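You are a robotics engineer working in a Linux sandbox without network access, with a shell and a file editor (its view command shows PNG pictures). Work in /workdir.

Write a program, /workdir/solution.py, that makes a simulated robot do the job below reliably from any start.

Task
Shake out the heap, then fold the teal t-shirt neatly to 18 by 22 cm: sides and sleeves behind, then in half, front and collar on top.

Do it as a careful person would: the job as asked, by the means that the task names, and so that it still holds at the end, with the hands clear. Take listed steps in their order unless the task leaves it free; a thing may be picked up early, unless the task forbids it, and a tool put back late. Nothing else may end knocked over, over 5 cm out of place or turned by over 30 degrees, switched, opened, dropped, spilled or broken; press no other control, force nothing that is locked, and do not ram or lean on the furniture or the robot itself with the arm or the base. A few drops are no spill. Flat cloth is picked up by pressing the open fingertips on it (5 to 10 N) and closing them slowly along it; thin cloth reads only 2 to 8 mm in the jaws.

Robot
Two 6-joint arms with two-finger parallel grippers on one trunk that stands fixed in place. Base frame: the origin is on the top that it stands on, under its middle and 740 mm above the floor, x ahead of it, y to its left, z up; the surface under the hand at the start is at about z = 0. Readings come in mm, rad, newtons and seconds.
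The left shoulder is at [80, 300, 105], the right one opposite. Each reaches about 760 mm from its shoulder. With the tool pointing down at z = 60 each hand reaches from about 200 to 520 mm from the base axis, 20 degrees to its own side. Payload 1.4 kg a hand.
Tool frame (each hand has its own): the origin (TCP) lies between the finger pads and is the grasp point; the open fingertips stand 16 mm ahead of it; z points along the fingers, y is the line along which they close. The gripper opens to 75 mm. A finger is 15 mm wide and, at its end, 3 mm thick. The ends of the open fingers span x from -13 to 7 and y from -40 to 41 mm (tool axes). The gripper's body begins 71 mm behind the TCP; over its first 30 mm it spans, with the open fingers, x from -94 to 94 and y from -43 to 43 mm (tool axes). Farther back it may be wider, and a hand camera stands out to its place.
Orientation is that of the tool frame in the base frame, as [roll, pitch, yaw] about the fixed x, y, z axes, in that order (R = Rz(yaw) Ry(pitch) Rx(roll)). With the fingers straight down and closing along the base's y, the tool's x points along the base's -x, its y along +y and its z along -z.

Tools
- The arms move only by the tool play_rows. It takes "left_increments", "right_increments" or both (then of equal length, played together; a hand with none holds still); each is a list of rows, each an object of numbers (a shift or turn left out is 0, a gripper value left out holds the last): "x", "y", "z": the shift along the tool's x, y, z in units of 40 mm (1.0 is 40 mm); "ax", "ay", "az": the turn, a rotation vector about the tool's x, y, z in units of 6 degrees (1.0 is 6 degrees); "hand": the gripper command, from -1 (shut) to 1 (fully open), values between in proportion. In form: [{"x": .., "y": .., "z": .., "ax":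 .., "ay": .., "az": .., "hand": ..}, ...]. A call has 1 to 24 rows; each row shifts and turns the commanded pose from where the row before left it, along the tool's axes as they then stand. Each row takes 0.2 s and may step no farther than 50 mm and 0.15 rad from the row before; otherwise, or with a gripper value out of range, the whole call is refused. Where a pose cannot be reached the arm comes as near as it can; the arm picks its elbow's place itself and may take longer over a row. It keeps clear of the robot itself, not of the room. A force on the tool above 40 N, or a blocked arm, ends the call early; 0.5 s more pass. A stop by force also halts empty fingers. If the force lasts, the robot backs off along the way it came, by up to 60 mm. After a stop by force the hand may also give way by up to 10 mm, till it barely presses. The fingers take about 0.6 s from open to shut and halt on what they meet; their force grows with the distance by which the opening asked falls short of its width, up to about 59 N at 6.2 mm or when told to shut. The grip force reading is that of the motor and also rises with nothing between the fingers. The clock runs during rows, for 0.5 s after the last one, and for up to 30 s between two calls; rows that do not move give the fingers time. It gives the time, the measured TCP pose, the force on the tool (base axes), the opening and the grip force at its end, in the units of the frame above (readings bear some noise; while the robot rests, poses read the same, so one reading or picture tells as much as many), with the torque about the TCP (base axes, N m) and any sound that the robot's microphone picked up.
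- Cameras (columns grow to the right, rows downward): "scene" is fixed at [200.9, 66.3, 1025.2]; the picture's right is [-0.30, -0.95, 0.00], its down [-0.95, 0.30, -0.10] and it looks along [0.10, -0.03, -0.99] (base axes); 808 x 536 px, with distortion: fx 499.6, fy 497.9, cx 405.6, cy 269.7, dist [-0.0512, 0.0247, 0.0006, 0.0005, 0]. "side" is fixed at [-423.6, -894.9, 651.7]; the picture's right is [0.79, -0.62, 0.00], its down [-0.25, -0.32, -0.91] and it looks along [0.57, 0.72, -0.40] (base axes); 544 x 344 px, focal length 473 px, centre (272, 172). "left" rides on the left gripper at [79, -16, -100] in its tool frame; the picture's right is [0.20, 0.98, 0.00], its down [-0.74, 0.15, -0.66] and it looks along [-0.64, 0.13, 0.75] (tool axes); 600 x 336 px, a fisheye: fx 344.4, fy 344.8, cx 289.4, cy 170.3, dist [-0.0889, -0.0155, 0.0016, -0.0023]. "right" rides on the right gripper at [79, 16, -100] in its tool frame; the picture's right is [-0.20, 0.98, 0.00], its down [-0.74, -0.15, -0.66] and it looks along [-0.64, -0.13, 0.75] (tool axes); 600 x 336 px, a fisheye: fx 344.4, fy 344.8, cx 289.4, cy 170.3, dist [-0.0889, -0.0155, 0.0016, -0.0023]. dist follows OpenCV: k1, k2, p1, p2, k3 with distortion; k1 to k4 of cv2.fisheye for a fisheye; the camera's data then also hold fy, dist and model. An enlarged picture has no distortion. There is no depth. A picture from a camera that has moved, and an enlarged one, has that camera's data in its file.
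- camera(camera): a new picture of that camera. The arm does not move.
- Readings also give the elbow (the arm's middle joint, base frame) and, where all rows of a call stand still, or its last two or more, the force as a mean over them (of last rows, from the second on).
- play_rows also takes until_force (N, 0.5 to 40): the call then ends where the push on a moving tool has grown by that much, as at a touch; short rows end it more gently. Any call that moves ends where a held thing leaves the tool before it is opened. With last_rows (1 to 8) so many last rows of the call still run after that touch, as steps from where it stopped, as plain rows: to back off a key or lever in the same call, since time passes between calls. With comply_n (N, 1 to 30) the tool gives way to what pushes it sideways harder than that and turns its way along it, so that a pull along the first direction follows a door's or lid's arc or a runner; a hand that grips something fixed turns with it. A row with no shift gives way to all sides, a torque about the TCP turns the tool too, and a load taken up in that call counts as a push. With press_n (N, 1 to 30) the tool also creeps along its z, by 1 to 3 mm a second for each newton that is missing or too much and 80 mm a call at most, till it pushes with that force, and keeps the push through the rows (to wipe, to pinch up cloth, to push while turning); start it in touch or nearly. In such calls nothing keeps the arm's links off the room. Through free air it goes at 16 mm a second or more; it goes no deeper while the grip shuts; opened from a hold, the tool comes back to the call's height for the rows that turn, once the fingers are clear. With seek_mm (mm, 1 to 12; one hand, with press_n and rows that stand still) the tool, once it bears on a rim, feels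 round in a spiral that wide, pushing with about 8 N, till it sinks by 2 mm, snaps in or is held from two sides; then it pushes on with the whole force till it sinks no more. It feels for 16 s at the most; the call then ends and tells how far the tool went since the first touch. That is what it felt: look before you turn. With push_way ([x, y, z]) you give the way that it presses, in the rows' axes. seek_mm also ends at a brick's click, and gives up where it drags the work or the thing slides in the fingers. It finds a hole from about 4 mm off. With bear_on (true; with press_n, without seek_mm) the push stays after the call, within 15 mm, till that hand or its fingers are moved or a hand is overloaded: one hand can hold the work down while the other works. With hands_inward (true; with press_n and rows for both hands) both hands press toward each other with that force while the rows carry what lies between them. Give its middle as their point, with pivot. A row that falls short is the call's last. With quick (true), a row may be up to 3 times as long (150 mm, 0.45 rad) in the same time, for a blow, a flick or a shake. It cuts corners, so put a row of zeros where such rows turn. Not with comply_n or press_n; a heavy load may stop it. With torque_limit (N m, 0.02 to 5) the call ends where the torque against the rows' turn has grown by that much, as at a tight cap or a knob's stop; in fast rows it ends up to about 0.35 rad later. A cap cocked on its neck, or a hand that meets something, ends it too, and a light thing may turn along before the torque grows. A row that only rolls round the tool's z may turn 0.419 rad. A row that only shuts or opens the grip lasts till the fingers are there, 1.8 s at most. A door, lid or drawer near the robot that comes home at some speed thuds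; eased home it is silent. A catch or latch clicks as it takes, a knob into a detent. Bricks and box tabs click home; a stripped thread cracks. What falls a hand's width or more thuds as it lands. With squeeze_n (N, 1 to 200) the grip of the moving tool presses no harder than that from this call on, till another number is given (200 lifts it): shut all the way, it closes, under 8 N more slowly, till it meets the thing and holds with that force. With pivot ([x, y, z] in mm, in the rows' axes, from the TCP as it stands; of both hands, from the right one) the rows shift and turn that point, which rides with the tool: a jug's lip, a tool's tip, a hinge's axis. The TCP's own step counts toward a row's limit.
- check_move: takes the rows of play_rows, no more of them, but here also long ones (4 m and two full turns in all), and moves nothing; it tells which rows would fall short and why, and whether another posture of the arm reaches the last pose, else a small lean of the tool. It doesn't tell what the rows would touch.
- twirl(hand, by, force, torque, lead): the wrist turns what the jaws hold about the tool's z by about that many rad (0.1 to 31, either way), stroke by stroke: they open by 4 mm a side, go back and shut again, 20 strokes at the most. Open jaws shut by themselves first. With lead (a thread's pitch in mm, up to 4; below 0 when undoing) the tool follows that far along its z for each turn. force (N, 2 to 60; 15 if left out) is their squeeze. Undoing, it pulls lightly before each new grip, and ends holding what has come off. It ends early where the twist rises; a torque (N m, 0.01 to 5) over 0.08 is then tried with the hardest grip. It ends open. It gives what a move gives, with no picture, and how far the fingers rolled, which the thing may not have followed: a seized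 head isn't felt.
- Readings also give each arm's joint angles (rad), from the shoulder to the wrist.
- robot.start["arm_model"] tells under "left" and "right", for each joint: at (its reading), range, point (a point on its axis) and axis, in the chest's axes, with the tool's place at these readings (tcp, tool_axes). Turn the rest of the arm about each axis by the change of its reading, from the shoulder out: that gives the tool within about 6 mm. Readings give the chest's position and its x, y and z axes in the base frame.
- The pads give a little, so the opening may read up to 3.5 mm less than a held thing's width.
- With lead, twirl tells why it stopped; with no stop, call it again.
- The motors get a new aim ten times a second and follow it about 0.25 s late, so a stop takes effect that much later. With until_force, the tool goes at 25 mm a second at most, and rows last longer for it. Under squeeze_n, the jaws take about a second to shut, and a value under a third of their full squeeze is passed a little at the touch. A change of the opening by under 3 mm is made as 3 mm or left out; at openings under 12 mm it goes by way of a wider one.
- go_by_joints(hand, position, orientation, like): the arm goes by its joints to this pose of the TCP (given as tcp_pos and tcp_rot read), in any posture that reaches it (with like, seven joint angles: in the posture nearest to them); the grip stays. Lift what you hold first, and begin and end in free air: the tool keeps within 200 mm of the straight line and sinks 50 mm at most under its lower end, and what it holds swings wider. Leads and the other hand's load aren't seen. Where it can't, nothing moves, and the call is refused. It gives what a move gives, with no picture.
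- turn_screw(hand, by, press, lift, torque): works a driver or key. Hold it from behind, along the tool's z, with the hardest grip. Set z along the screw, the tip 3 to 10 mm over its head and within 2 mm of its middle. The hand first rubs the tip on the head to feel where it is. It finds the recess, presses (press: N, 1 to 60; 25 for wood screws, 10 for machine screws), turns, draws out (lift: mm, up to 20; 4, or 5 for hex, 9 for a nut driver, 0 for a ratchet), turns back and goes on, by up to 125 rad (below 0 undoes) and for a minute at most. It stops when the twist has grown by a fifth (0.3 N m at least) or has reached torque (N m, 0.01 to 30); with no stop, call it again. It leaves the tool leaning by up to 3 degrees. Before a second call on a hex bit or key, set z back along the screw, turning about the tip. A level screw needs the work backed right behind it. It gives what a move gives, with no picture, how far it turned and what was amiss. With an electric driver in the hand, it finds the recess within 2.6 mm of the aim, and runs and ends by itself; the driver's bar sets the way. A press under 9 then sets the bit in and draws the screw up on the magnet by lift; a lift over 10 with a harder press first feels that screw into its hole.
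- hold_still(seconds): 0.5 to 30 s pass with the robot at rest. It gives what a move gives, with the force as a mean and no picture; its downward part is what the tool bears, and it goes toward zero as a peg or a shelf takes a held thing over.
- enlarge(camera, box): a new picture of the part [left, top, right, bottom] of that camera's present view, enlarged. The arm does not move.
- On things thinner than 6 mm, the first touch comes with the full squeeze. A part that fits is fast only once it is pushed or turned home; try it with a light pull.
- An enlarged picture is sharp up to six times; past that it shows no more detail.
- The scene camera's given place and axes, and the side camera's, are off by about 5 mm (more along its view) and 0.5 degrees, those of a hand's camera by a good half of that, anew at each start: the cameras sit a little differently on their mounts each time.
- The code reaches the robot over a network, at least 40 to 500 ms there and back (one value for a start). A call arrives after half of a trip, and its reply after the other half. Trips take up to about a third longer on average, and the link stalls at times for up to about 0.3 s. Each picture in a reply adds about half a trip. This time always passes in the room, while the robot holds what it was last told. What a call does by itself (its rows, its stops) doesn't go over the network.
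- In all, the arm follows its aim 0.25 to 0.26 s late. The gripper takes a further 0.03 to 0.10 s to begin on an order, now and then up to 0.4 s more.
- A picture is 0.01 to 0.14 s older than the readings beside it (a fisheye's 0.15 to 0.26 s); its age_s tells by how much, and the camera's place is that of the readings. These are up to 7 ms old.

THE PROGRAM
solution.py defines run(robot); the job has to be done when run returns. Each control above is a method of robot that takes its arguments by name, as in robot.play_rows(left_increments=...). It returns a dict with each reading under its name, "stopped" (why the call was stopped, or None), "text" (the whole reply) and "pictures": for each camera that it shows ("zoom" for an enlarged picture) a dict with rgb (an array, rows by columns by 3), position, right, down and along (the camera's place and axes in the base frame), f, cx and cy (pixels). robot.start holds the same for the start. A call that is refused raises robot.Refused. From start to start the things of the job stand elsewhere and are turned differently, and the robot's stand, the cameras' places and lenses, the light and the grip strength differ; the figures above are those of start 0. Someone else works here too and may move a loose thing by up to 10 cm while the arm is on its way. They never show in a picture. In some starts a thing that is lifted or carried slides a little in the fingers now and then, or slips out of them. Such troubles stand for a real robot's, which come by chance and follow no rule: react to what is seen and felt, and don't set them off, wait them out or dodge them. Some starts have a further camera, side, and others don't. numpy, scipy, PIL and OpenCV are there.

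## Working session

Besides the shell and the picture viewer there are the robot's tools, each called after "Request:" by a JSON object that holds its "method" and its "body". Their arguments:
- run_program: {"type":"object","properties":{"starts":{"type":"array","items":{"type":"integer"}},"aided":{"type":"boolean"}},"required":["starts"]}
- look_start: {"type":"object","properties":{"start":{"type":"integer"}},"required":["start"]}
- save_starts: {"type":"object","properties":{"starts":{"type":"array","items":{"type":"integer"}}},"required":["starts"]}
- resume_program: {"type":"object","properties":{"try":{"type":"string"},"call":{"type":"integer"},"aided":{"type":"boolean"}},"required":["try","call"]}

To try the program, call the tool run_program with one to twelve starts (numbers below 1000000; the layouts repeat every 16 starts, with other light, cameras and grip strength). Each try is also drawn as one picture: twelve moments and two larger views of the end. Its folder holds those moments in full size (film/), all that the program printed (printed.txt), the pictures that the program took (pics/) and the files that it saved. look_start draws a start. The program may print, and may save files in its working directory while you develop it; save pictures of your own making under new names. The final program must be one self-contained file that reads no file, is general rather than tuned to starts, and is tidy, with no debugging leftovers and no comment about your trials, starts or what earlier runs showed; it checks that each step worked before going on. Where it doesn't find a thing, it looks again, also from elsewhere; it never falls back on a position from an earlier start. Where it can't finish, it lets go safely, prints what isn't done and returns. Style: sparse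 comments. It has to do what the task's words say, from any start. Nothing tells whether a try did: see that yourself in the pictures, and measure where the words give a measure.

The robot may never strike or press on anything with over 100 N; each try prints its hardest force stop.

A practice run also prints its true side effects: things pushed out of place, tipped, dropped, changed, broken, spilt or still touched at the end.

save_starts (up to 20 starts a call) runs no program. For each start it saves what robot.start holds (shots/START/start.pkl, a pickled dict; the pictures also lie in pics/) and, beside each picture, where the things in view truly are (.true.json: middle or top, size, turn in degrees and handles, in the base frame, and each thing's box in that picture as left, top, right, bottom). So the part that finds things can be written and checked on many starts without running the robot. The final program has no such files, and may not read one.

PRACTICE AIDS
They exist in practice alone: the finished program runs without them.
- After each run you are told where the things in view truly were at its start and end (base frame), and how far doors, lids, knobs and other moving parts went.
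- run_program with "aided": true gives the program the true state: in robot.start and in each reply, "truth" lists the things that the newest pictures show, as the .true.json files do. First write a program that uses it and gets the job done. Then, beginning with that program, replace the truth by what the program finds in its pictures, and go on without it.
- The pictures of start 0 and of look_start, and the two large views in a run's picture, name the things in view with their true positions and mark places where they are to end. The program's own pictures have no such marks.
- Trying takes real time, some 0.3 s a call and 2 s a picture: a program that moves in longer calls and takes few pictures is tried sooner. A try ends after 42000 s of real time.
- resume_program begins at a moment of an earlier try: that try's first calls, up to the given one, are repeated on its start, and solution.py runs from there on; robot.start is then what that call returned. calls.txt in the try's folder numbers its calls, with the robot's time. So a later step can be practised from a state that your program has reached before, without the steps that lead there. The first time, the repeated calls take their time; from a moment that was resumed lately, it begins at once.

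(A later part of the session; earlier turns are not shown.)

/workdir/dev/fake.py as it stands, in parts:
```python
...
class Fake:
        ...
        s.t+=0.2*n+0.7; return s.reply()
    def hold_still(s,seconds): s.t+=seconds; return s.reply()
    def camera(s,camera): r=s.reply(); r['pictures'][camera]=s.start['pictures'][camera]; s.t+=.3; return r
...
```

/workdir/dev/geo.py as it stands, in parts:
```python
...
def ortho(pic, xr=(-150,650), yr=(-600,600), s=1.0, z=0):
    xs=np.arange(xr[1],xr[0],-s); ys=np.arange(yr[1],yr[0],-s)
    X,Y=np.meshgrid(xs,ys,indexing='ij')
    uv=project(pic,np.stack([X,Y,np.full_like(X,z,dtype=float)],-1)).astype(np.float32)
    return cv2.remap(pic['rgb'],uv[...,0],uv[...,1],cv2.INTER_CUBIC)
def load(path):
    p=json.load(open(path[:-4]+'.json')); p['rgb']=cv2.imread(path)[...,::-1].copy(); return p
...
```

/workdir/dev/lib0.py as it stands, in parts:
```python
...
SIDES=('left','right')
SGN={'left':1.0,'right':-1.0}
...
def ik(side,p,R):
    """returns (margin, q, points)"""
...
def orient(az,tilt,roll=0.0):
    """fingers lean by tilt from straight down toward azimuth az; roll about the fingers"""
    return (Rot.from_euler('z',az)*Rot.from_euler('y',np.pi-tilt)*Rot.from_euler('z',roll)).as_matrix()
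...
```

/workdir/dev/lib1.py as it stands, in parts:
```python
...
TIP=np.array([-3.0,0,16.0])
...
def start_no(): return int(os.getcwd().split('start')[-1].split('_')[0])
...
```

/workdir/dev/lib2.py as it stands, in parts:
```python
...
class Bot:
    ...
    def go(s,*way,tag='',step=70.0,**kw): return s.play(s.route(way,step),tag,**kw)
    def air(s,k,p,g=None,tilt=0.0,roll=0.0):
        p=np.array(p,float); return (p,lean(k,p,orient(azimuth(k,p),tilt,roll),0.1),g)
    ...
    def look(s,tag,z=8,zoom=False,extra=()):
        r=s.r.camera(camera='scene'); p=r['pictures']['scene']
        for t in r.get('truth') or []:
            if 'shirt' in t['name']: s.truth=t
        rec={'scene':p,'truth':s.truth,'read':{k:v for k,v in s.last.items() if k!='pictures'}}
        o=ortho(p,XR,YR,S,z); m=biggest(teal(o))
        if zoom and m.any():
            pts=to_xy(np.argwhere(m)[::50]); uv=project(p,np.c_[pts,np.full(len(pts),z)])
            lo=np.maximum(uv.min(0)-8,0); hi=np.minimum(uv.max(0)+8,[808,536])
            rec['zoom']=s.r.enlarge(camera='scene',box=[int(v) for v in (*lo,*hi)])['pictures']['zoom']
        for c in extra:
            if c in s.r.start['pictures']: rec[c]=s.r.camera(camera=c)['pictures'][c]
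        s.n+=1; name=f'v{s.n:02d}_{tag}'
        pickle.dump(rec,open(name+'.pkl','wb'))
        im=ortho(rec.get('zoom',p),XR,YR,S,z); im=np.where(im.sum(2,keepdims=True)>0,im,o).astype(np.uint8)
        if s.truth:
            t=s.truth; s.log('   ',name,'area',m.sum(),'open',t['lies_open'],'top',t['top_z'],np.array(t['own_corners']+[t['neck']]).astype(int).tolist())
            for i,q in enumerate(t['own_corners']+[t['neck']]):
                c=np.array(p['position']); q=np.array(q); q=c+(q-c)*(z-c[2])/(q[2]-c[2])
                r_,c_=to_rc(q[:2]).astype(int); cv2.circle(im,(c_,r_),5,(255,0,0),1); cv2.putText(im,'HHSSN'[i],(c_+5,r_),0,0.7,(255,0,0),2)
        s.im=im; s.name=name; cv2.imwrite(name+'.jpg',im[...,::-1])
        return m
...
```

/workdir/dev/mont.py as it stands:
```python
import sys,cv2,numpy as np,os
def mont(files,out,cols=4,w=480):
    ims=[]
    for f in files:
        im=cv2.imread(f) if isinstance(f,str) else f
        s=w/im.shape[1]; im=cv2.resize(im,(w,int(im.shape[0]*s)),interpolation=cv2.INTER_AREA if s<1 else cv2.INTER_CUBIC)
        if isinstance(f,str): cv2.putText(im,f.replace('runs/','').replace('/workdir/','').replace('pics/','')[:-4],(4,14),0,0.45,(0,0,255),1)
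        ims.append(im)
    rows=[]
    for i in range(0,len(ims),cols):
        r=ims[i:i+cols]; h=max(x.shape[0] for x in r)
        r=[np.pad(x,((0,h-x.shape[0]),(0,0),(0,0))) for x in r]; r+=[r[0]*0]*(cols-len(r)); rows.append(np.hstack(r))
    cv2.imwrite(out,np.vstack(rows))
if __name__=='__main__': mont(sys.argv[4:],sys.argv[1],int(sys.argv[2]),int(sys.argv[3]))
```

View /workdir/dev/o.png

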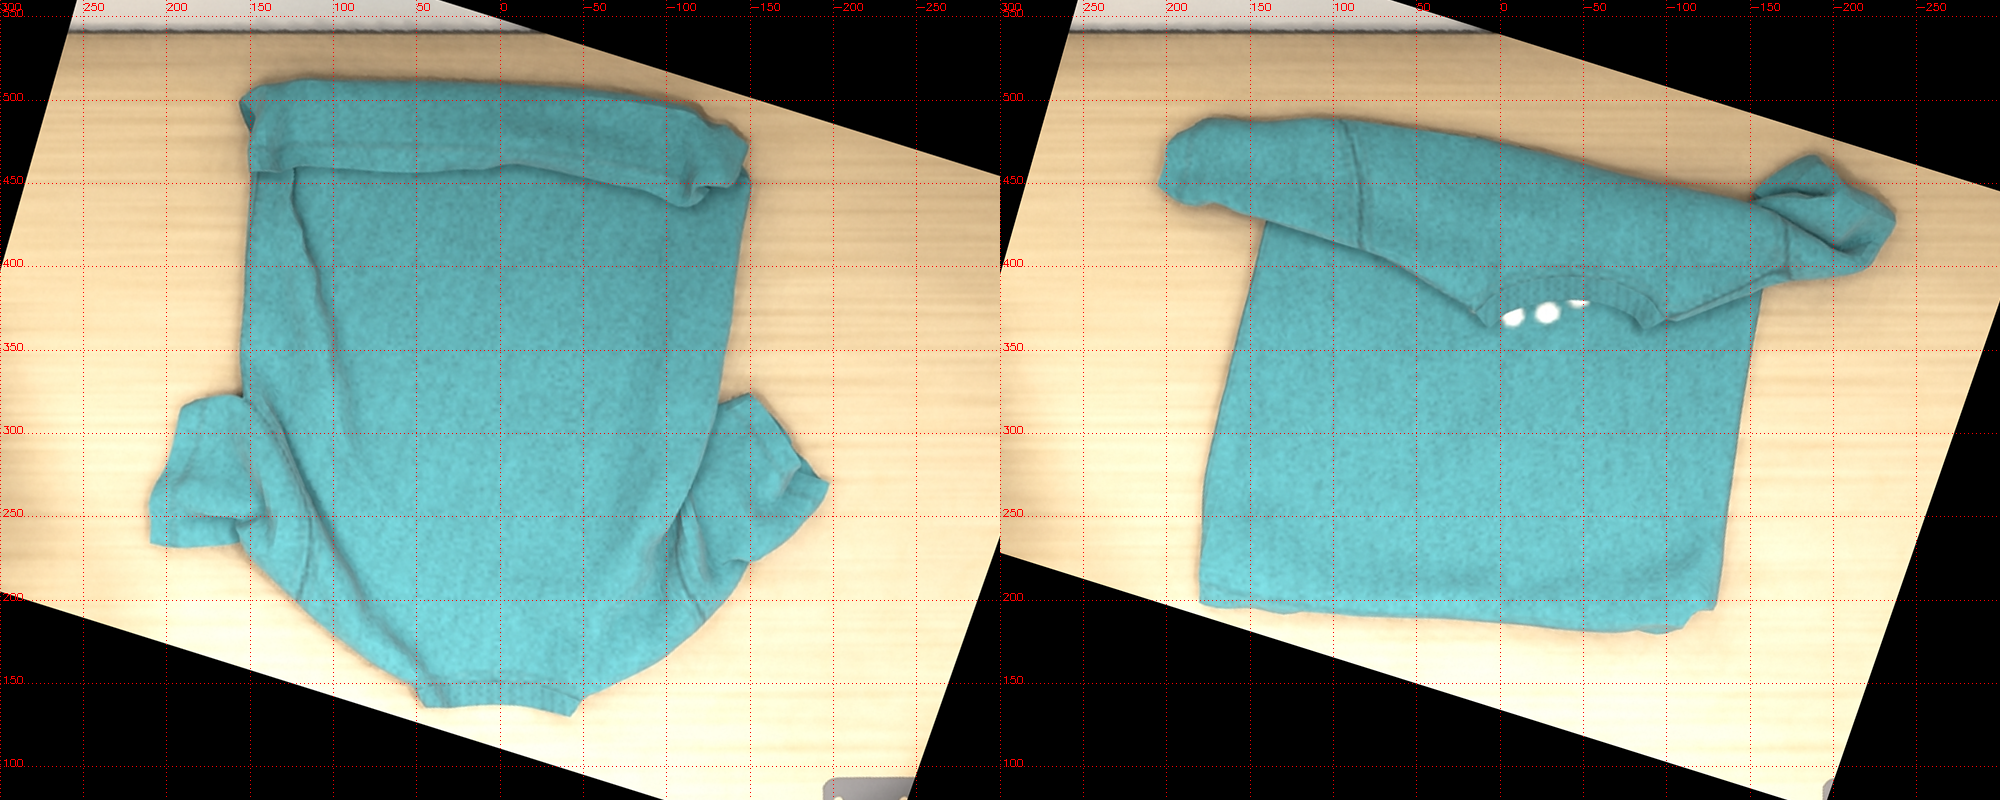

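View /workdir/runs/007_start0/film.png

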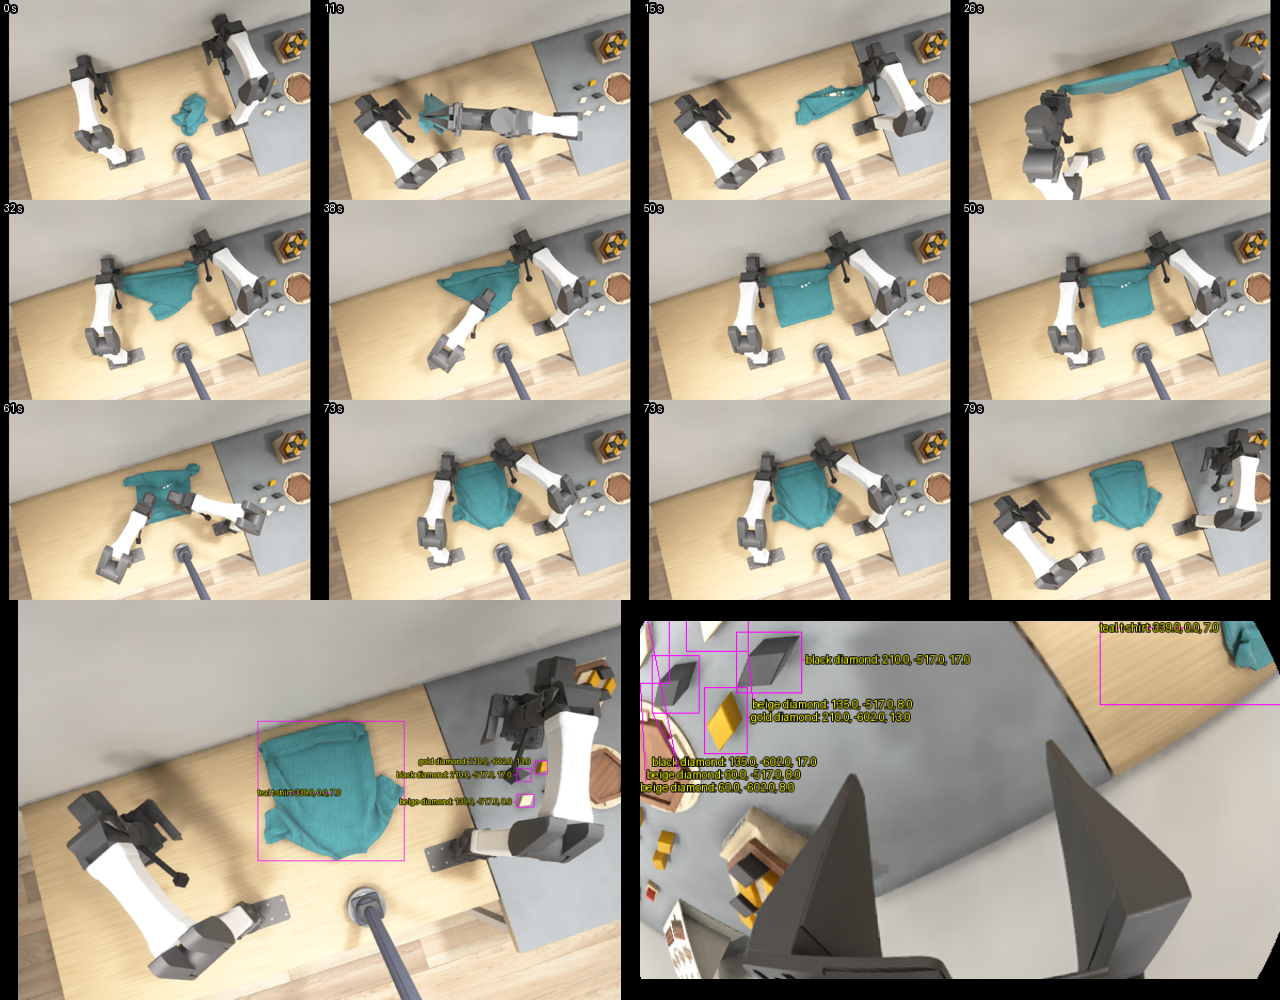

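```bash
cd /workdir; head -12 runs/007_start14/log.txt | cut -c1-250; head -12 runs/007_start14/calls.txt | cut -c1-200; ls runs/007_start14/film runs/007_start14; grep -h "!" runs/00[57]*/log.txt runs/005*/printed.txt 2>/dev/null | sed 's/[0-9.]\+/N/g' | cut -c1-160 | sort | uniq -c | sort -rn | head -20; python3 dev/mont.py dev/m.png 3 660 $(ls runs/007_start14/film/* | head -3) runs/007_start14/v01_heap.jpg runs/007_start0/v01_heap.jpg runs/007_start14/v02_drag0.jpg
```

```text
[1.3|3] (3) l [294 411 179] e[ 4  1 -1] F[2 0 1] o74.9 f0 | r [ 297 -415  181] e[ 7 -5  1] F[ 2 -1  2] o74.9 f0
    v01_heap area 25514 open 0.19 top 97.0 [[247, -191, 2], [280, -140, 1], [290, -81, 1], [304, -235, 1], [304, -160, 61]]
[10.6|314] press+shut(16) l [294 411 179] e[ 4  1 -1] F[2 1 1] o74.9 f0 | r [ 225 -222   21] e[11 -2  8] F[ 0 -1 10] o6.4 f31
[15.5|569] up(19) l [293 411 179] e[ 3  1 -1] F[1 1 1] o74.9 f0 | r [265 202 532] e[ 5  2 -8] F[ 0  0 -3] o4.5 f60
[19.1|696] drag(14) l [293 410 179] e[ 3  0 -1] F[2 1 1] o74.9 f0 | r [ 278 -308  104] e[-2  2  4] F[-1  1  0] o3.8 f60
    v02_drag0 area 16488 open 0.16 top 148.0 [[276, -282, 39], [348, -225, 3], [382, -239, 11], [293, -186, 2], [363, -345, 78]]
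length 162.55358631802355
poor pose left [ 377.9893017  -233.18648728] -0.11679864632370557
   ! ['left hand out of reach, approached as far as the arm can: row 10 (row 10: joint 6 at its end (1 is at the shoulder); short by 40.0 mm and 0.07 rad)']
[22.8|812] press+shut(19) l [ 378 -188  118] e[0 0 0] F[-4  5 -2] o45.1 f0 | r [ 278 -309  103] e[-2  1  3] F[0 1 0] o3.8 f60
[30.1|927] up(26) l [ 267 -200  537] e[ 7  0 -3] F[-1  2 -2] o45.1 f0 | r [ 288 -407  184] e[-2  3  4] F[1 1 1] o74.9 f0
[33.7|935] drag(14) l [279 309 102] e[-1 -1  2] F[1 0 1] o45.1 f0 | r [ 288 -407  184] e[-2  3  4] F[1 0 1] o74.9 f0
1 1.3 s play_rows
2 1.5 s camera
3 10.6 s play_rows
4 15.5 s play_rows
5 19.1 s play_rows
6 19.3 s camera
7 19.8 s enlarge
8 22.8 s play_rows
9 29.0 s play_rows
10 30.1 s play_rows
11 33.7 s play_rows
12 33.9 s camera
runs/007_start14:
calls.txt
film
film.png
log.txt
pics
printed.txt
solution.py
v01_heap.jpg
v01_heap.pkl
v02_drag0.jpg
v02_drag0.pkl
v03_drag1.jpg
v03_drag1.pkl
v04_lay0.jpg
v04_lay0.pkl
v05_lay1.jpg
v05_lay1.pkl
v06_lay2.jpg
v06_lay2.pkl
v07_open.jpg
v07_open.pkl
v08_laid.jpg
v08_laid.pkl
v09_flat.jpg
v09_flat.pkl

runs/007_start14/film:
00_0s.png
01_11s.png
02_19s.png
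03_34s.png
04_49s.png
05_58s.png
06_65s.png
07_81s.png
08_85s.png
09_99s.png
10_106s.png
11_111s.png
      9    ! N ['stops so far: N']
      5    ! N ['left hand out of reach, approached as far as the arm can: row N (row N: joint N at its end (N is at the shoulder); short by N mm and N rad)']
      4    ! ["right hand out of reach, approached as far as the arm can: row N (row N: the arm would meet the robot's body; short by N mm and N rad)"]
      4    ! N ["left hand out of reach, approached as far as the arm can: row N (row N: the arm can't take that pose from this posture; short by N mm and N rad)"]
      2    ! ['left hand out of reach, approached as far as the arm can: row N (row N: the arm would meet the other arm; short by N mm and N rad)', 'right hand out of r
      2    ! ['left hand out of reach, approached as far as the arm can: row N (row N: joint N at its end (N is at the shoulder); short by N mm and N rad)']
      2    ! N ['the left forearm leant on something, up to N N', 'stops so far: N', 'stopped in row N (left hand): the arm was blocked (forearm on something outside); 
      2    ! N ["right hand out of reach, approached as far as the arm can: row N (row N: the arm would meet the robot's body; short by N mm and N rad)"]
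      1    ! ['right hand out of reach, approached as far as the arm can: row N (row N: the arm would meet the other arm; short by N mm and N rad)']
      1    ! ['left hand out of reach, approached as far as the arm can: row N (row N: the arm is stretched; short by N mm and N rad)']
      1    ! N ['right hand out of reach, approached as far as the arm can: row N (row N: joint N at its end (N is at the shoulder); short by N mm and N rad)']
      1    ! N ['left hand out of reach, approached as far as the arm can: row N (row N: joint N, N at its end (N is at the shoulder); short by N mm and N rad)']
```

View /workdir/dev/m.png

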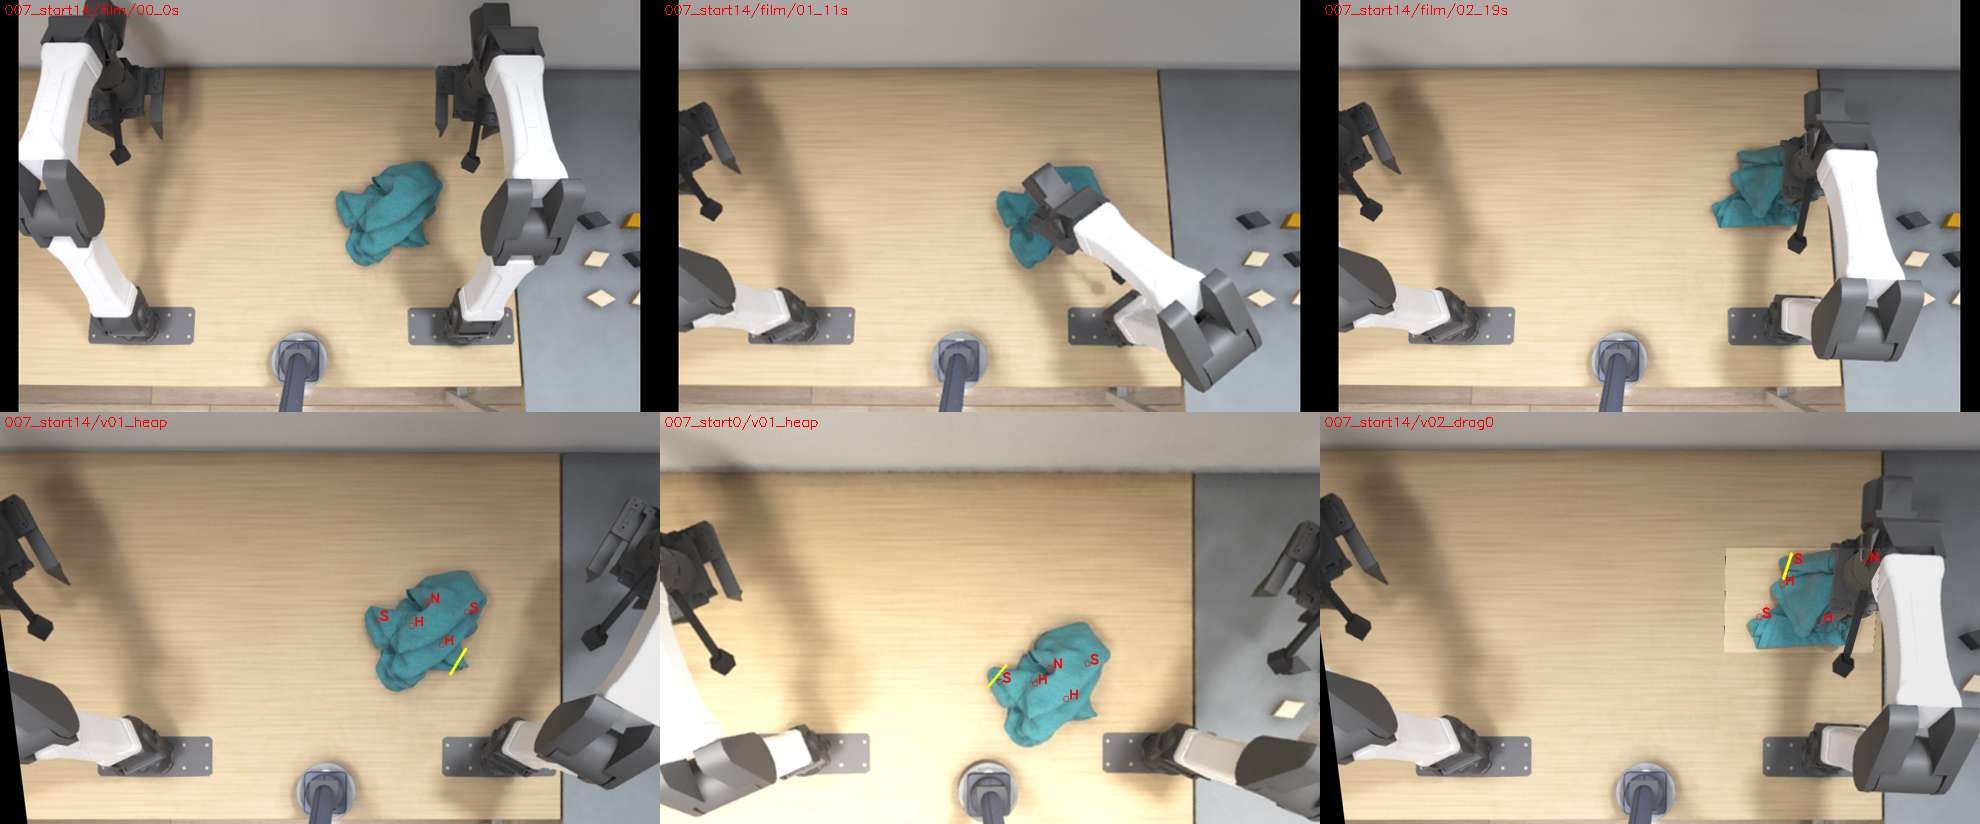

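```bash
cd /workdir; cat runs/006_start0/solution.py | head -50; head -c 1500 runs/006_start0/printed.txt; python3 dev/mont.py dev/m.png 2 1000 runs/007_start0/pics/*side*.png start0/pics/000_side.png; ls runs/007_start0/pics
```

```text
import sys,re; sys.path.insert(0,'/workdir/dev')
from lib1 import *
def rows(p,R,path):
    out=[]
    for p2,R2 in path:
        d=R.T@(p2-p)/40; w=Rot.from_matrix(R.T@R2).as_rotvec()/np.radians(6)
        out.append(dict(zip(('x','y','z','ax','ay','az'),map(float,np.r_[d,w])))); p,R=p2,R2
    return out
def run(robot):
    b=Dev(robot); f=open('map.txt','w'); k='right'
    b.go({k:b.air(k,[300,-300,140]),'left':b.air('left',[290,400,170])})
    for tilt in (0,20):
      for y in (-400,-300,-240,-180,-120,-60,0,60,120,180):
        line=[]
        for az in (-90,-45,0,45,90,135,180):
            R=orient(np.radians(az),np.radians(tilt)); R0=orient(np.radians(az)/2,np.radians(tilt))
            xs=np.arange(280,19,-12.5)
            path=[(np.array([290,min(y,-100),100.]),R0),(np.array([290,y,20.]),R)]+[(np.array([x,y,20.]),R) for x in xs]
            t=robot.check_move(right_increments=rows(*b.cmd[k],path))['text']
            m=re.search(r'row (\d+)',t)
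            if m and 'fall short' in t:
                i=int(m.group(1))-3; why=t.split(':')[2].strip() if t.count(':')>1 else t
                line.append('%4d%s'%(xs[i] if i>=0 else 999,'B' if 'body' in t else 'J' if 'joint' in why else '?'))
                if 'body' not in t and 'joint' not in why: print(t,file=open('odd.txt','a'))
            else: line.append('  ok ')
        print(tilt,'%5d'%y,*line,file=f,flush=True)
000_left.json
000_left.png
000_right.json
000_right.png
000_scene.json
000_scene.png
000_side.json
000_side.png
002_scene.json
002_scene.png
008_scene.json
008_scene.png
009_zoom.json
009_zoom.png
020_scene.json
020_scene.png
021_zoom.json
021_zoom.png
033_scene.json
033_scene.png
034_zoom.json
034_zoom.png
037_scene.json
037_scene.png
038_zoom.json
038_zoom.png
049_scene.json
049_scene.png
052_scene.json
052_scene.png
053_zoom.json
053_zoom.png
054_side.json
054_side.png
```

View /workdir/dev/m.png

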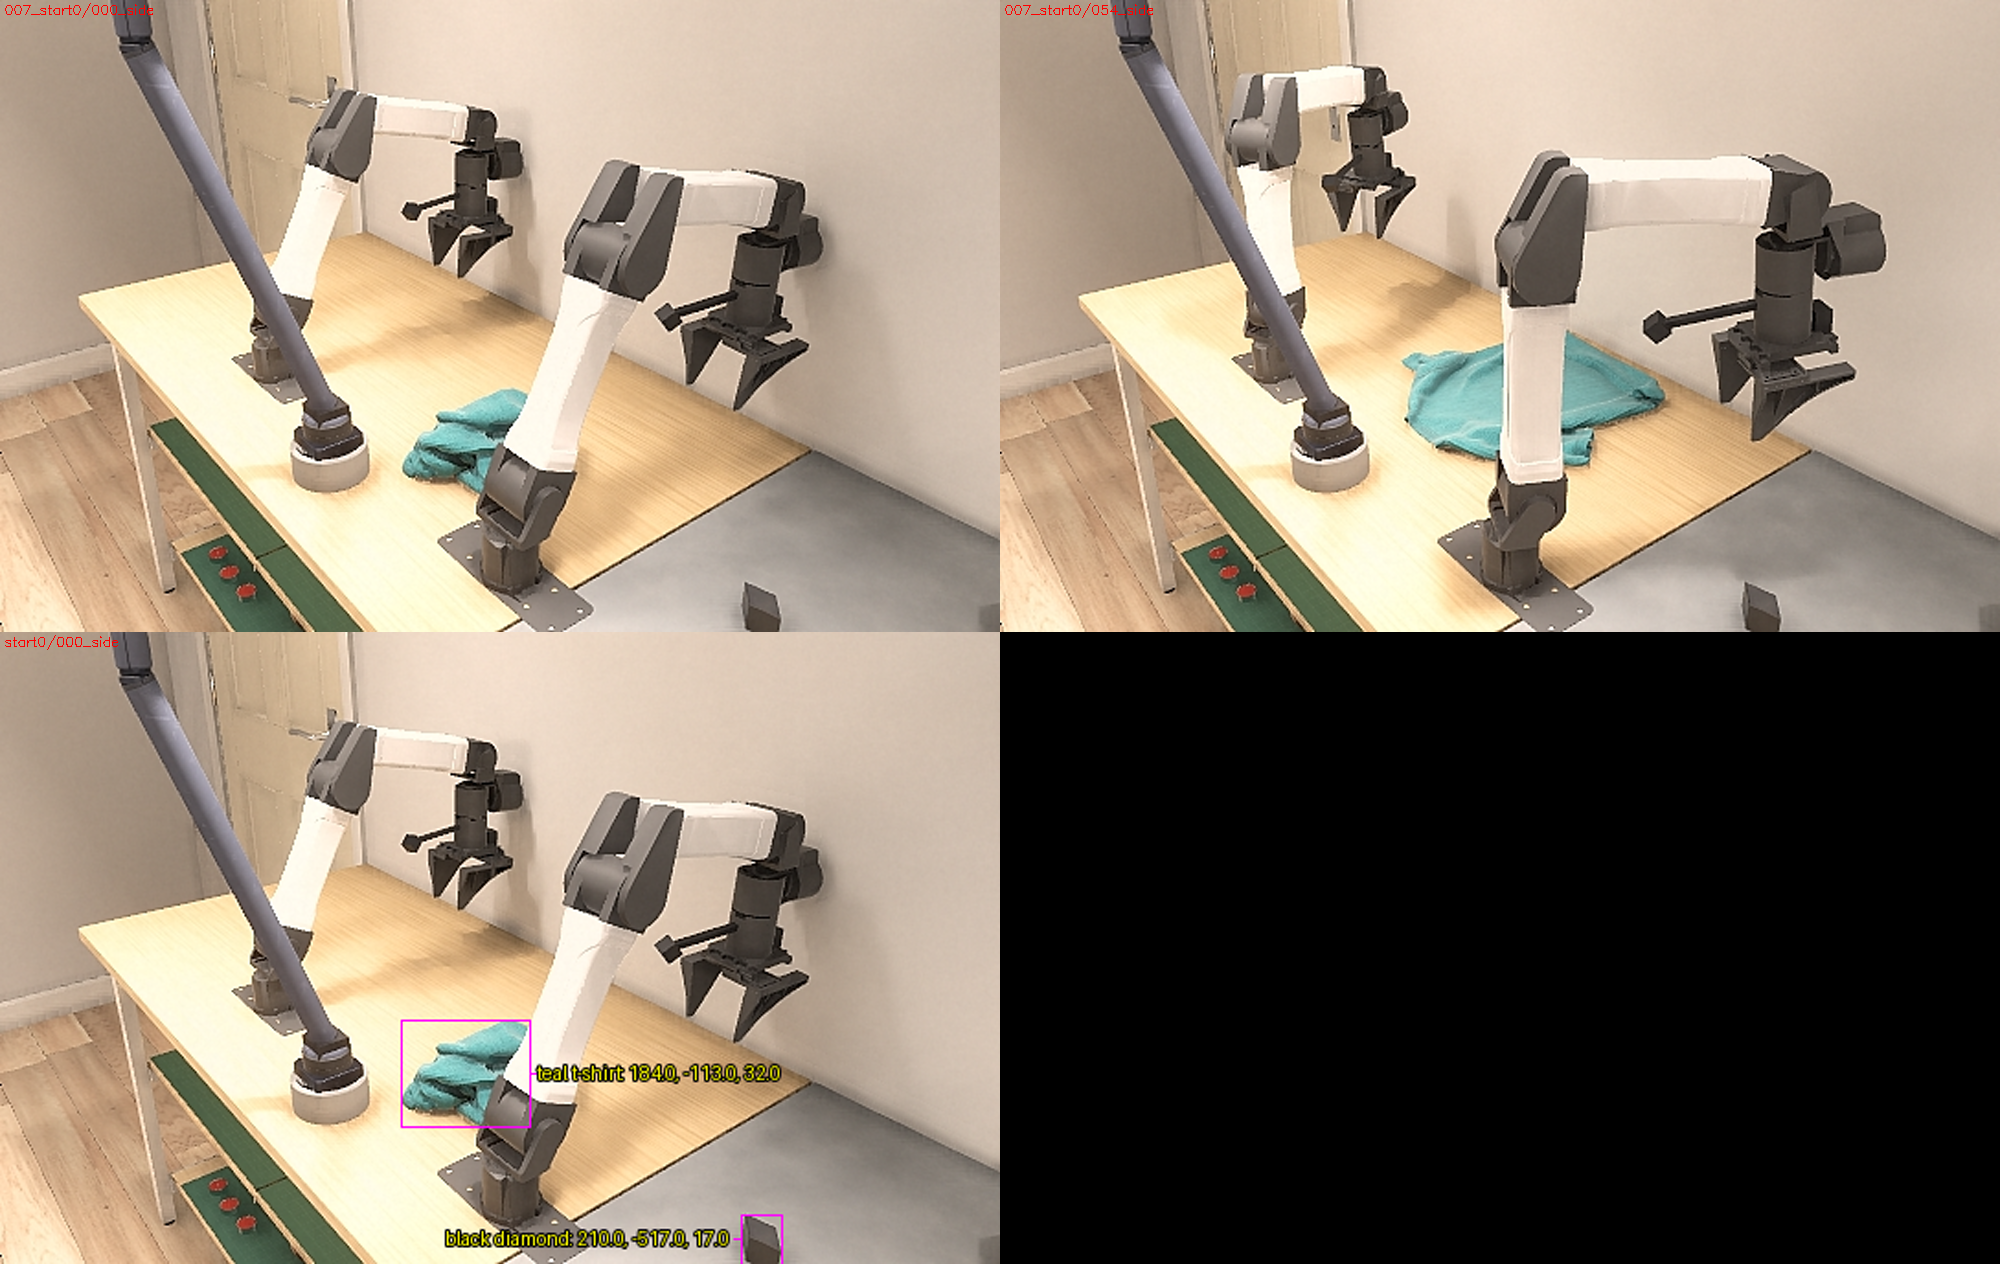

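```bash
cd /workdir; cp solution.py dev/exp2.py; cat > solution.py <<'E'
import sys,re,json; sys.path.insert(0,'/workdir/dev')
from lib2 import *
M=np.diag([1,-1,1.])
def rows(p,R,path):
    out=[]
    for p2,R2 in path:
        d=R.T@(p2-p)/40; w=Rot.from_matrix(R.T@R2).as_rotvec()/np.radians(6)
        out.append(dict(zip(('x','y','z','ax','ay','az'),map(float,np.r_[d,w])))); p,R=p2,R2
    return out
def run(robot):
    b=Bot(robot); f=open('map.txt','w'); no=start_no()
    b.go({k:b.air(k,[300,220*SGN[k],110],0.07) for k in SIDES})
    X={0:105,3:130,4:200,5:400}[no]
    for az in range(-180,180,20):
        for tilt in (-35,-20,0,20,35):
            R=orient(np.radians(az),np.radians(tilt)); off=-R@TIP
            if ik('left',np.array([X,80,0.])+off,R)[0]<0.0: continue
            ys=np.arange(130,24,-5.); x0=max(X,250)
            path=[(np.array([300,200,90.]),R),(np.array([x0,150,30.])+off,R),(np.array([X,130,3.])+off,R)]+[(np.array([X,y,3.])+off,R) for y in ys[1:]]
            t=robot.check_move(left_increments=rows(*b.cmd['left'],path),right_increments=rows(*b.cmd['right'],[(M@p,M@Q@M) for p,Q in path]))['text']
            print(json.dumps([X,az,tilt,t]),file=f,flush=True)
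E
sed -i 's/    def hold_still/    def check_move(s,**kw):\n        assert all(len(v)<=24 for v in kw.values() if isinstance(v,list)); return s.reply()\n    def hold_still/' dev/fake.py; python3 dev/fake.py 0 5; wc -l /tmp/fake/x_start[05]/map.txt
```

```text
  62 /tmp/fake/x_start0/map.txt
  48 /tmp/fake/x_start5/map.txt
 110 total
```

Request:
{"method": "run_program", "body": {"starts": [0,3,4,5], "aided": true}}

```text
start 0: the program ran to its end; ended at 22 s after 63 calls; force stops 0; side effects: none; picture: runs/008_start0/film.png
truly, at the start (base frame, mm): teal t-shirt middle [184.0, -113.0, 32.0], its own corners (two of the hem, then the upper outer ends) [[152.0, -132.0, 2.0], [178.0, -78.0, 1.0], [181.0, -18.0, 1.0], [213.0, -169.0, 1.0]], the middle of its top edge [205.0, -95.0, 61.0], 19% lying open; black diamond middle [210.0, -517.0, 17.0], turned -106.0 degrees; beige diamond middle [135.0, -517.0, 8.0], turned -68.0 degrees; gold diamond middle [210.0, -602.0, 13.0], turned -64.0 degrees; black diamond middle [135.0, -602.0, 17.0], turned -111.0 degrees; beige diamond middle [60.0, -517.0, 8.0], turned -94.0 degrees
truly, at the end (base frame, mm): teal t-shirt middle [184.0, -113.0, 32.0], its own corners (two of the hem, then the upper outer ends) [[152.0, -132.0, 2.0], [178.0, -78.0, 1.0], [181.0, -18.0, 1.0], [213.0, -169.0, 1.0]], the middle of its top edge [205.0, -95.0, 61.0], 19% lying open; black diamond middle [210.0, -517.0, 17.0], turned -106.0 degrees; gold diamond middle [210.0, -602.0, 13.0], turned -64.0 degrees; black diamond middle [135.0, -602.0, 17.0], turned -111.0 degrees

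start 3: the program ran to its end; ended at 20 s after 62 calls; force stops 0; side effects: none; picture: runs/008_start3/film.png
truly, at the start (base frame, mm): teal t-shirt middle [181.0, -108.0, 32.0], its own corners (two of the hem, then the upper outer ends) [[152.0, -131.0, 2.0], [171.0, -74.0, 1.0], [165.0, -13.0, 1.0], [218.0, -159.0, 1.0]], the middle of its top edge [200.0, -87.0, 61.0], 19% lying open; black diamond middle [210.0, -517.0, 17.0], turned -106.0 degrees; beige diamond middle [135.0, -517.0, 8.0], turned -68.0 degrees; gold diamond middle [210.0, -602.0, 13.0], turned -64.0 degrees; black diamond middle [135.0, -602.0, 17.0], turned -111.0 degrees; beige diamond middle [60.0, -517.0, 8.0], turned -94.0 degrees
truly, at the end (base frame, mm): teal t-shirt middle [181.0, -108.0, 32.0], its own corners (two of the hem, then the upper outer ends) [[152.0, -131.0, 2.0], [171.0, -74.0, 1.0], [165.0, -13.0, 1.0], [218.0, -159.0, 1.0]], the middle of its top edge [200.0, -87.0, 61.0], 19% lying open; black diamond middle [210.0, -517.0, 17.0], turned -106.0 degrees; beige diamond middle [135.0, -517.0, 8.0], turned -68.0 degrees; beige diamond middle [60.0, -517.0, 8.0], turned -94.0 degrees; gold diamond middle [210.0, -602.0, 13.0], turned -64.0 degrees; black diamond middle [135.0, -602.0, 17.0], turned -111.0 degrees

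start 4: the program ran to its end; ended at 8 s after 63 calls; force stops 0; side effects: none; picture: runs/008_start4/film.png
truly, at the start (base frame, mm): teal t-shirt middle [280.0, -130.0, 32.0], its own corners (two of the hem, then the upper outer ends) [[256.0, -158.0, 2.0], [264.0, -99.0, 1.0], [247.0, -41.0, 1.0], [327.0, -174.0, 1.0]], the middle of its top edge [294.0, -106.0, 61.0], 19% lying open; black diamond middle [260.0, -567.0, 17.0], turned -106.0 degrees; beige diamond middle [185.0, -567.0, 8.0], turned -68.0 degrees; gold diamond middle [260.0, -652.0, 13.0], turned -64.0 degrees; beige diamond middle [110.0, -567.0, 8.0], turned -94.0 degrees; black diamond middle [185.0, -652.0, 17.0], turned -111.0 degrees
truly, at the end (base frame, mm): teal t-shirt middle [280.0, -130.0, 32.0], its own corners (two of the hem, then the upper outer ends) [[256.0, -158.0, 2.0], [264.0, -99.0, 1.0], [247.0, -41.0, 1.0], [327.0, -174.0, 1.0]], the middle of its top edge [294.0, -106.0, 61.0], 19% lying open; black diamond middle [260.0, -567.0, 17.0], turned -106.0 degrees; gold diamond middle [260.0, -652.0, 13.0], turned -64.0 degrees

start 5: the program ran to its end; ended at 11 s after 49 calls; force stops 0; side effects: none; picture: runs/008_start5/film.png
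truly, at the start (base frame, mm): teal t-shirt middle [147.0, -104.0, 32.0], its own corners (two of the hem, then the upper outer ends) [[129.0, -137.0, 2.0], [125.0, -77.0, 1.0], [96.0, -23.0, 1.0], [201.0, -137.0, 1.0]], the middle of its top edge [156.0, -78.0, 61.0], 19% lying open; black diamond middle [210.0, -517.0, 17.0], turned -106.0 degrees; beige diamond middle [135.0, -517.0, 8.0], turned -68.0 degrees; gold diamond middle [210.0, -602.0, 13.0], turned -64.0 degrees; black diamond middle [135.0, -602.0, 17.0], turned -111.0 degrees; beige diamond middle [60.0, -517.0, 8.0], turned -94.0 degrees
truly, at the end (base frame, mm): teal t-shirt middle [147.0, -104.0, 32.0], its own corners (two of the hem, then the upper outer ends) [[129.0, -137.0, 2.0], [125.0, -77.0, 1.0], [96.0, -23.0, 1.0], [201.0, -137.0, 1.0]], the middle of its top edge [156.0, -78.0, 61.0], 19% lying open; black diamond middle [210.0, -517.0, 17.0], turned -106.0 degrees; beige diamond middle [135.0, -517.0, 8.0], turned -68.0 degrees; beige diamond middle [60.0, -517.0, 8.0], turned -94.0 degrees; gold diamond middle [210.0, -602.0, 13.0], turned -64.0 degrees; black diamond middle [135.0, -602.0, 17.0], turned -111.0 degrees
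```

```bash
cd /workdir; head -c 1200 runs/008_start0/map.txt; cat > /tmp/a.py <<'E'
import json,re
for s in (0,3,4,5):
    D={}
    for l in open(f'runs/008_start{s}/map.txt'):
        X,az,tilt,t=json.loads(l)
        m=re.search(r'row (\d+): ([^;)]*)',t)
        if m:
            i=int(m.group(1))-3; why=m.group(2)
            c='B' if 'body' in why else 'A' if 'other arm' in why else 'J' if 'joint' in why else '?'
            D[az,tilt]='%4d%s'%(130-5*i if i>=0 else 900-i,c)
        else: D[az,tilt]='  ok '
    print('X',X)
    for tilt in (-35,-20,0,20,35): print('%4d'%tilt,*[D.get((az,tilt),'   . ') for az in range(-180,180,20)],sep='')
    print('    ',*['%4d '%az for az in range(-180,180,20)],sep='')
E
python3 /tmp/a.py
```

```text
[105, -180, -35, "left hand would fall short: row 1, 2, 3, 4, 10 (row 1: joint 6 at its end (1 is at the shoulder); short by 3.0 mm and 0.314 rad; no clear posture reaches the last pose from here)\nright hand would fall short: row 1, 2, 3, 4, 5, 10 (row 1: joint 6 at its end (1 is at the shoulder); short by 3.0 mm and 0.314 rad; no clear posture reaches the last pose from here)"]
[105, -180, -20, "left hand would fall short: row 1, 2, 8, 9, 10, 11, 12, 13, 14 (row 1: joint 6 at its end (1 is at the shoulder); short by 3.0 mm and 0.401 rad; no clear posture reaches the last pose from here)\nright hand would fall short: row 1, 2, 8, 9, 10, 11, 12, 13 (row 1: joint 6 at its end (1 is at the shoulder); short by 4.0 mm and 0.401 rad; no clear posture reaches the last pose from here)"]
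[105, -180, 0, "left hand would fall short: row 1, 2, 3 (row 1: joint 6 at its end (1 is at the shoulder); short by 5.0 mm and 0.559 rad; no clear posture reaches the last pose from here; it does with the tool turned by [0.0, 0.262, 0.0] rad about the base axes)\nright hand would fall short: row 1, 2, 3 (row 1: joint 6 at its end (1 is at the shoulder); short by 4.0 mm and 0.559 rad; no clear posture reachX 105
 -35 902J 130A 901A 902A 902A 902A 902J 902J 902J 902J 902J  ok  130B   .    .    .  902J 902J
 -20 902J 130B 901A 901A 901A  ok  901A 130A 125A  90A  ok   ok   60J   .    .    .    .  902J
   0 902J 902J 120A 130A 130A 130A 130A  ok   ok   95A  ok   ok    .    .    .    .    .  902J
  20 902J 902J 902J  75A 130B 130B 130B  ok   ok   95A 105B   .    .    .    .    .    .    . 
  35   .  902J 902J  ok  130B 130B 130B 130B  ok   ok    .    .    .    .    .    .    .    . 
    -180 -160 -140 -120 -100  -80  -60  -40  -20    0   20   40   60   80  100  120  140  160 
X 130
 -35 902J 130A 901A 902A 902A 902A 902J 902J 902J 902J 902J  ok   ok    .    .    .    .  902J
 -20 902J 130A 901A 901A 901A  ok  901A 130A  ok   ok   55A  25A  ok    .    .    .    .  902J
   0 902J 902J  ok  130A 130A 130A 130A 120A  ok   ok   80A  ok    .    .    .    .    .    . 
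  20 902J 902J 902J  75A  ok  130B 130B  80A  ok   ok  105B   .    .    .    .    .    .    . 
  35   .  902J 902J  30A  ok  130B 130B 130B  ok   ok  130B   .    .    .    .    .    .    . 
    -180 -160 -140 -120 -100  -80  -60  -40  -20    0   20   40   60   80  100  120  140  160 
X 200
 -35 902J 130A 901A 902A 902A 902A 902J 902J 902J 902J 902J  ok   ok   50J   .    .    .  902J
 -20 902J 130A 901A 901A 901A  ok  901A 130A 115A  ok   ok   ok   ok    .    .    .    .    . 
   0 902J 902J 120A  ok  130A 130A 125A 115A  ok   ok   ok   ok   ok    .    .    .    .    . 
  20   .  902J 902J  70A  ok   ok   70A  ok   ok   ok   ok   ok    .    .    .    .    .    . 
  35   .    .  902J  25A  ok   ok  130B 130B  ok   ok  120A 130A   .    .    .    .    .    . 
    -180 -160 -140 -120 -100  -80  -60  -40  -20    0   20   40   60   80  100  120  140  160 
X 400
 -35   .  901J 901A 902A   .    .    .    .    .    .    .  901J  ok   ok    .    .    .    . 
 -20   .  901J 130A 901A 901A   .    .    .    .    .   55J  ok   ok   ok    .    .    .    . 
   0   .    .   ok  110A 115A  ok   ok   ok   85A  ok   ok   45A  ok   ok    .    .    .    . 
  20   .    .  902J  ok   50A  50A  ok   ok   65A  ok   ok   90A  95A  65J   .    .    .    . 
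  35   .    .    .   ok   ok   ok   ok   25A  ok   75A 100A  ok  130A   .    .    .    .    . 
    -180 -160 -140 -120 -100  -80  -60  -40  -20    0   20   40   60   80  100  120  140  160 
```

```bash
cd /workdir; python3 - <<'E'
import json,re
n=0
for s in (0,5):
  for l in open(f'runs/008_start{s}/map.txt'):
    X,az,tilt,t=json.loads(l)
    if not re.search(r'row (\d+): ([^;)]*)',t):
        n+=1
        if n%5==0: print(X,az,tilt,t[:330].replace('\n',' // '))
E
```

```text
105 -20 0 every row is in reach
105 20 0 every row is in reach
400 -120 20 every row is in reach
400 -60 0 every row is in reach
400 -20 35 every row is in reach
400 40 -20 every row is in reach
400 80 -35 every row is in reach
```

```bash
cd /workdir; cat > /tmp/a.py <<'E'
import sys; sys.path.insert(0,'dev')
from geo import *
from mont import mont
import pickle,json
ims=[]
for s in range(16):
    st=pickle.load(open(f'shots/{s}/start.pkl','rb')); p=st['pictures']['scene']
    xr,yr=(-70,130),(-300,300)
    o=ortho(p,xr,yr,0.6,2)
    for y in (200,-200):
        for x in (25,95):
            cv2.drawMarker(o,(int((yr[1]-y)/.6),int((xr[1]-x)/.6)),(255,0,0),cv2.MARKER_CROSS,14,1)
    cv2.putText(o,f"{s} {np.round(p['position'])}",(330,20),0,0.6,(0,0,255),2)
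    ims.append(o[...,::-1].copy())
mont(ims[:12],'dev/m.png',2,1000)
E
python3 /tmp/a.py
```

```text
(no output)
```

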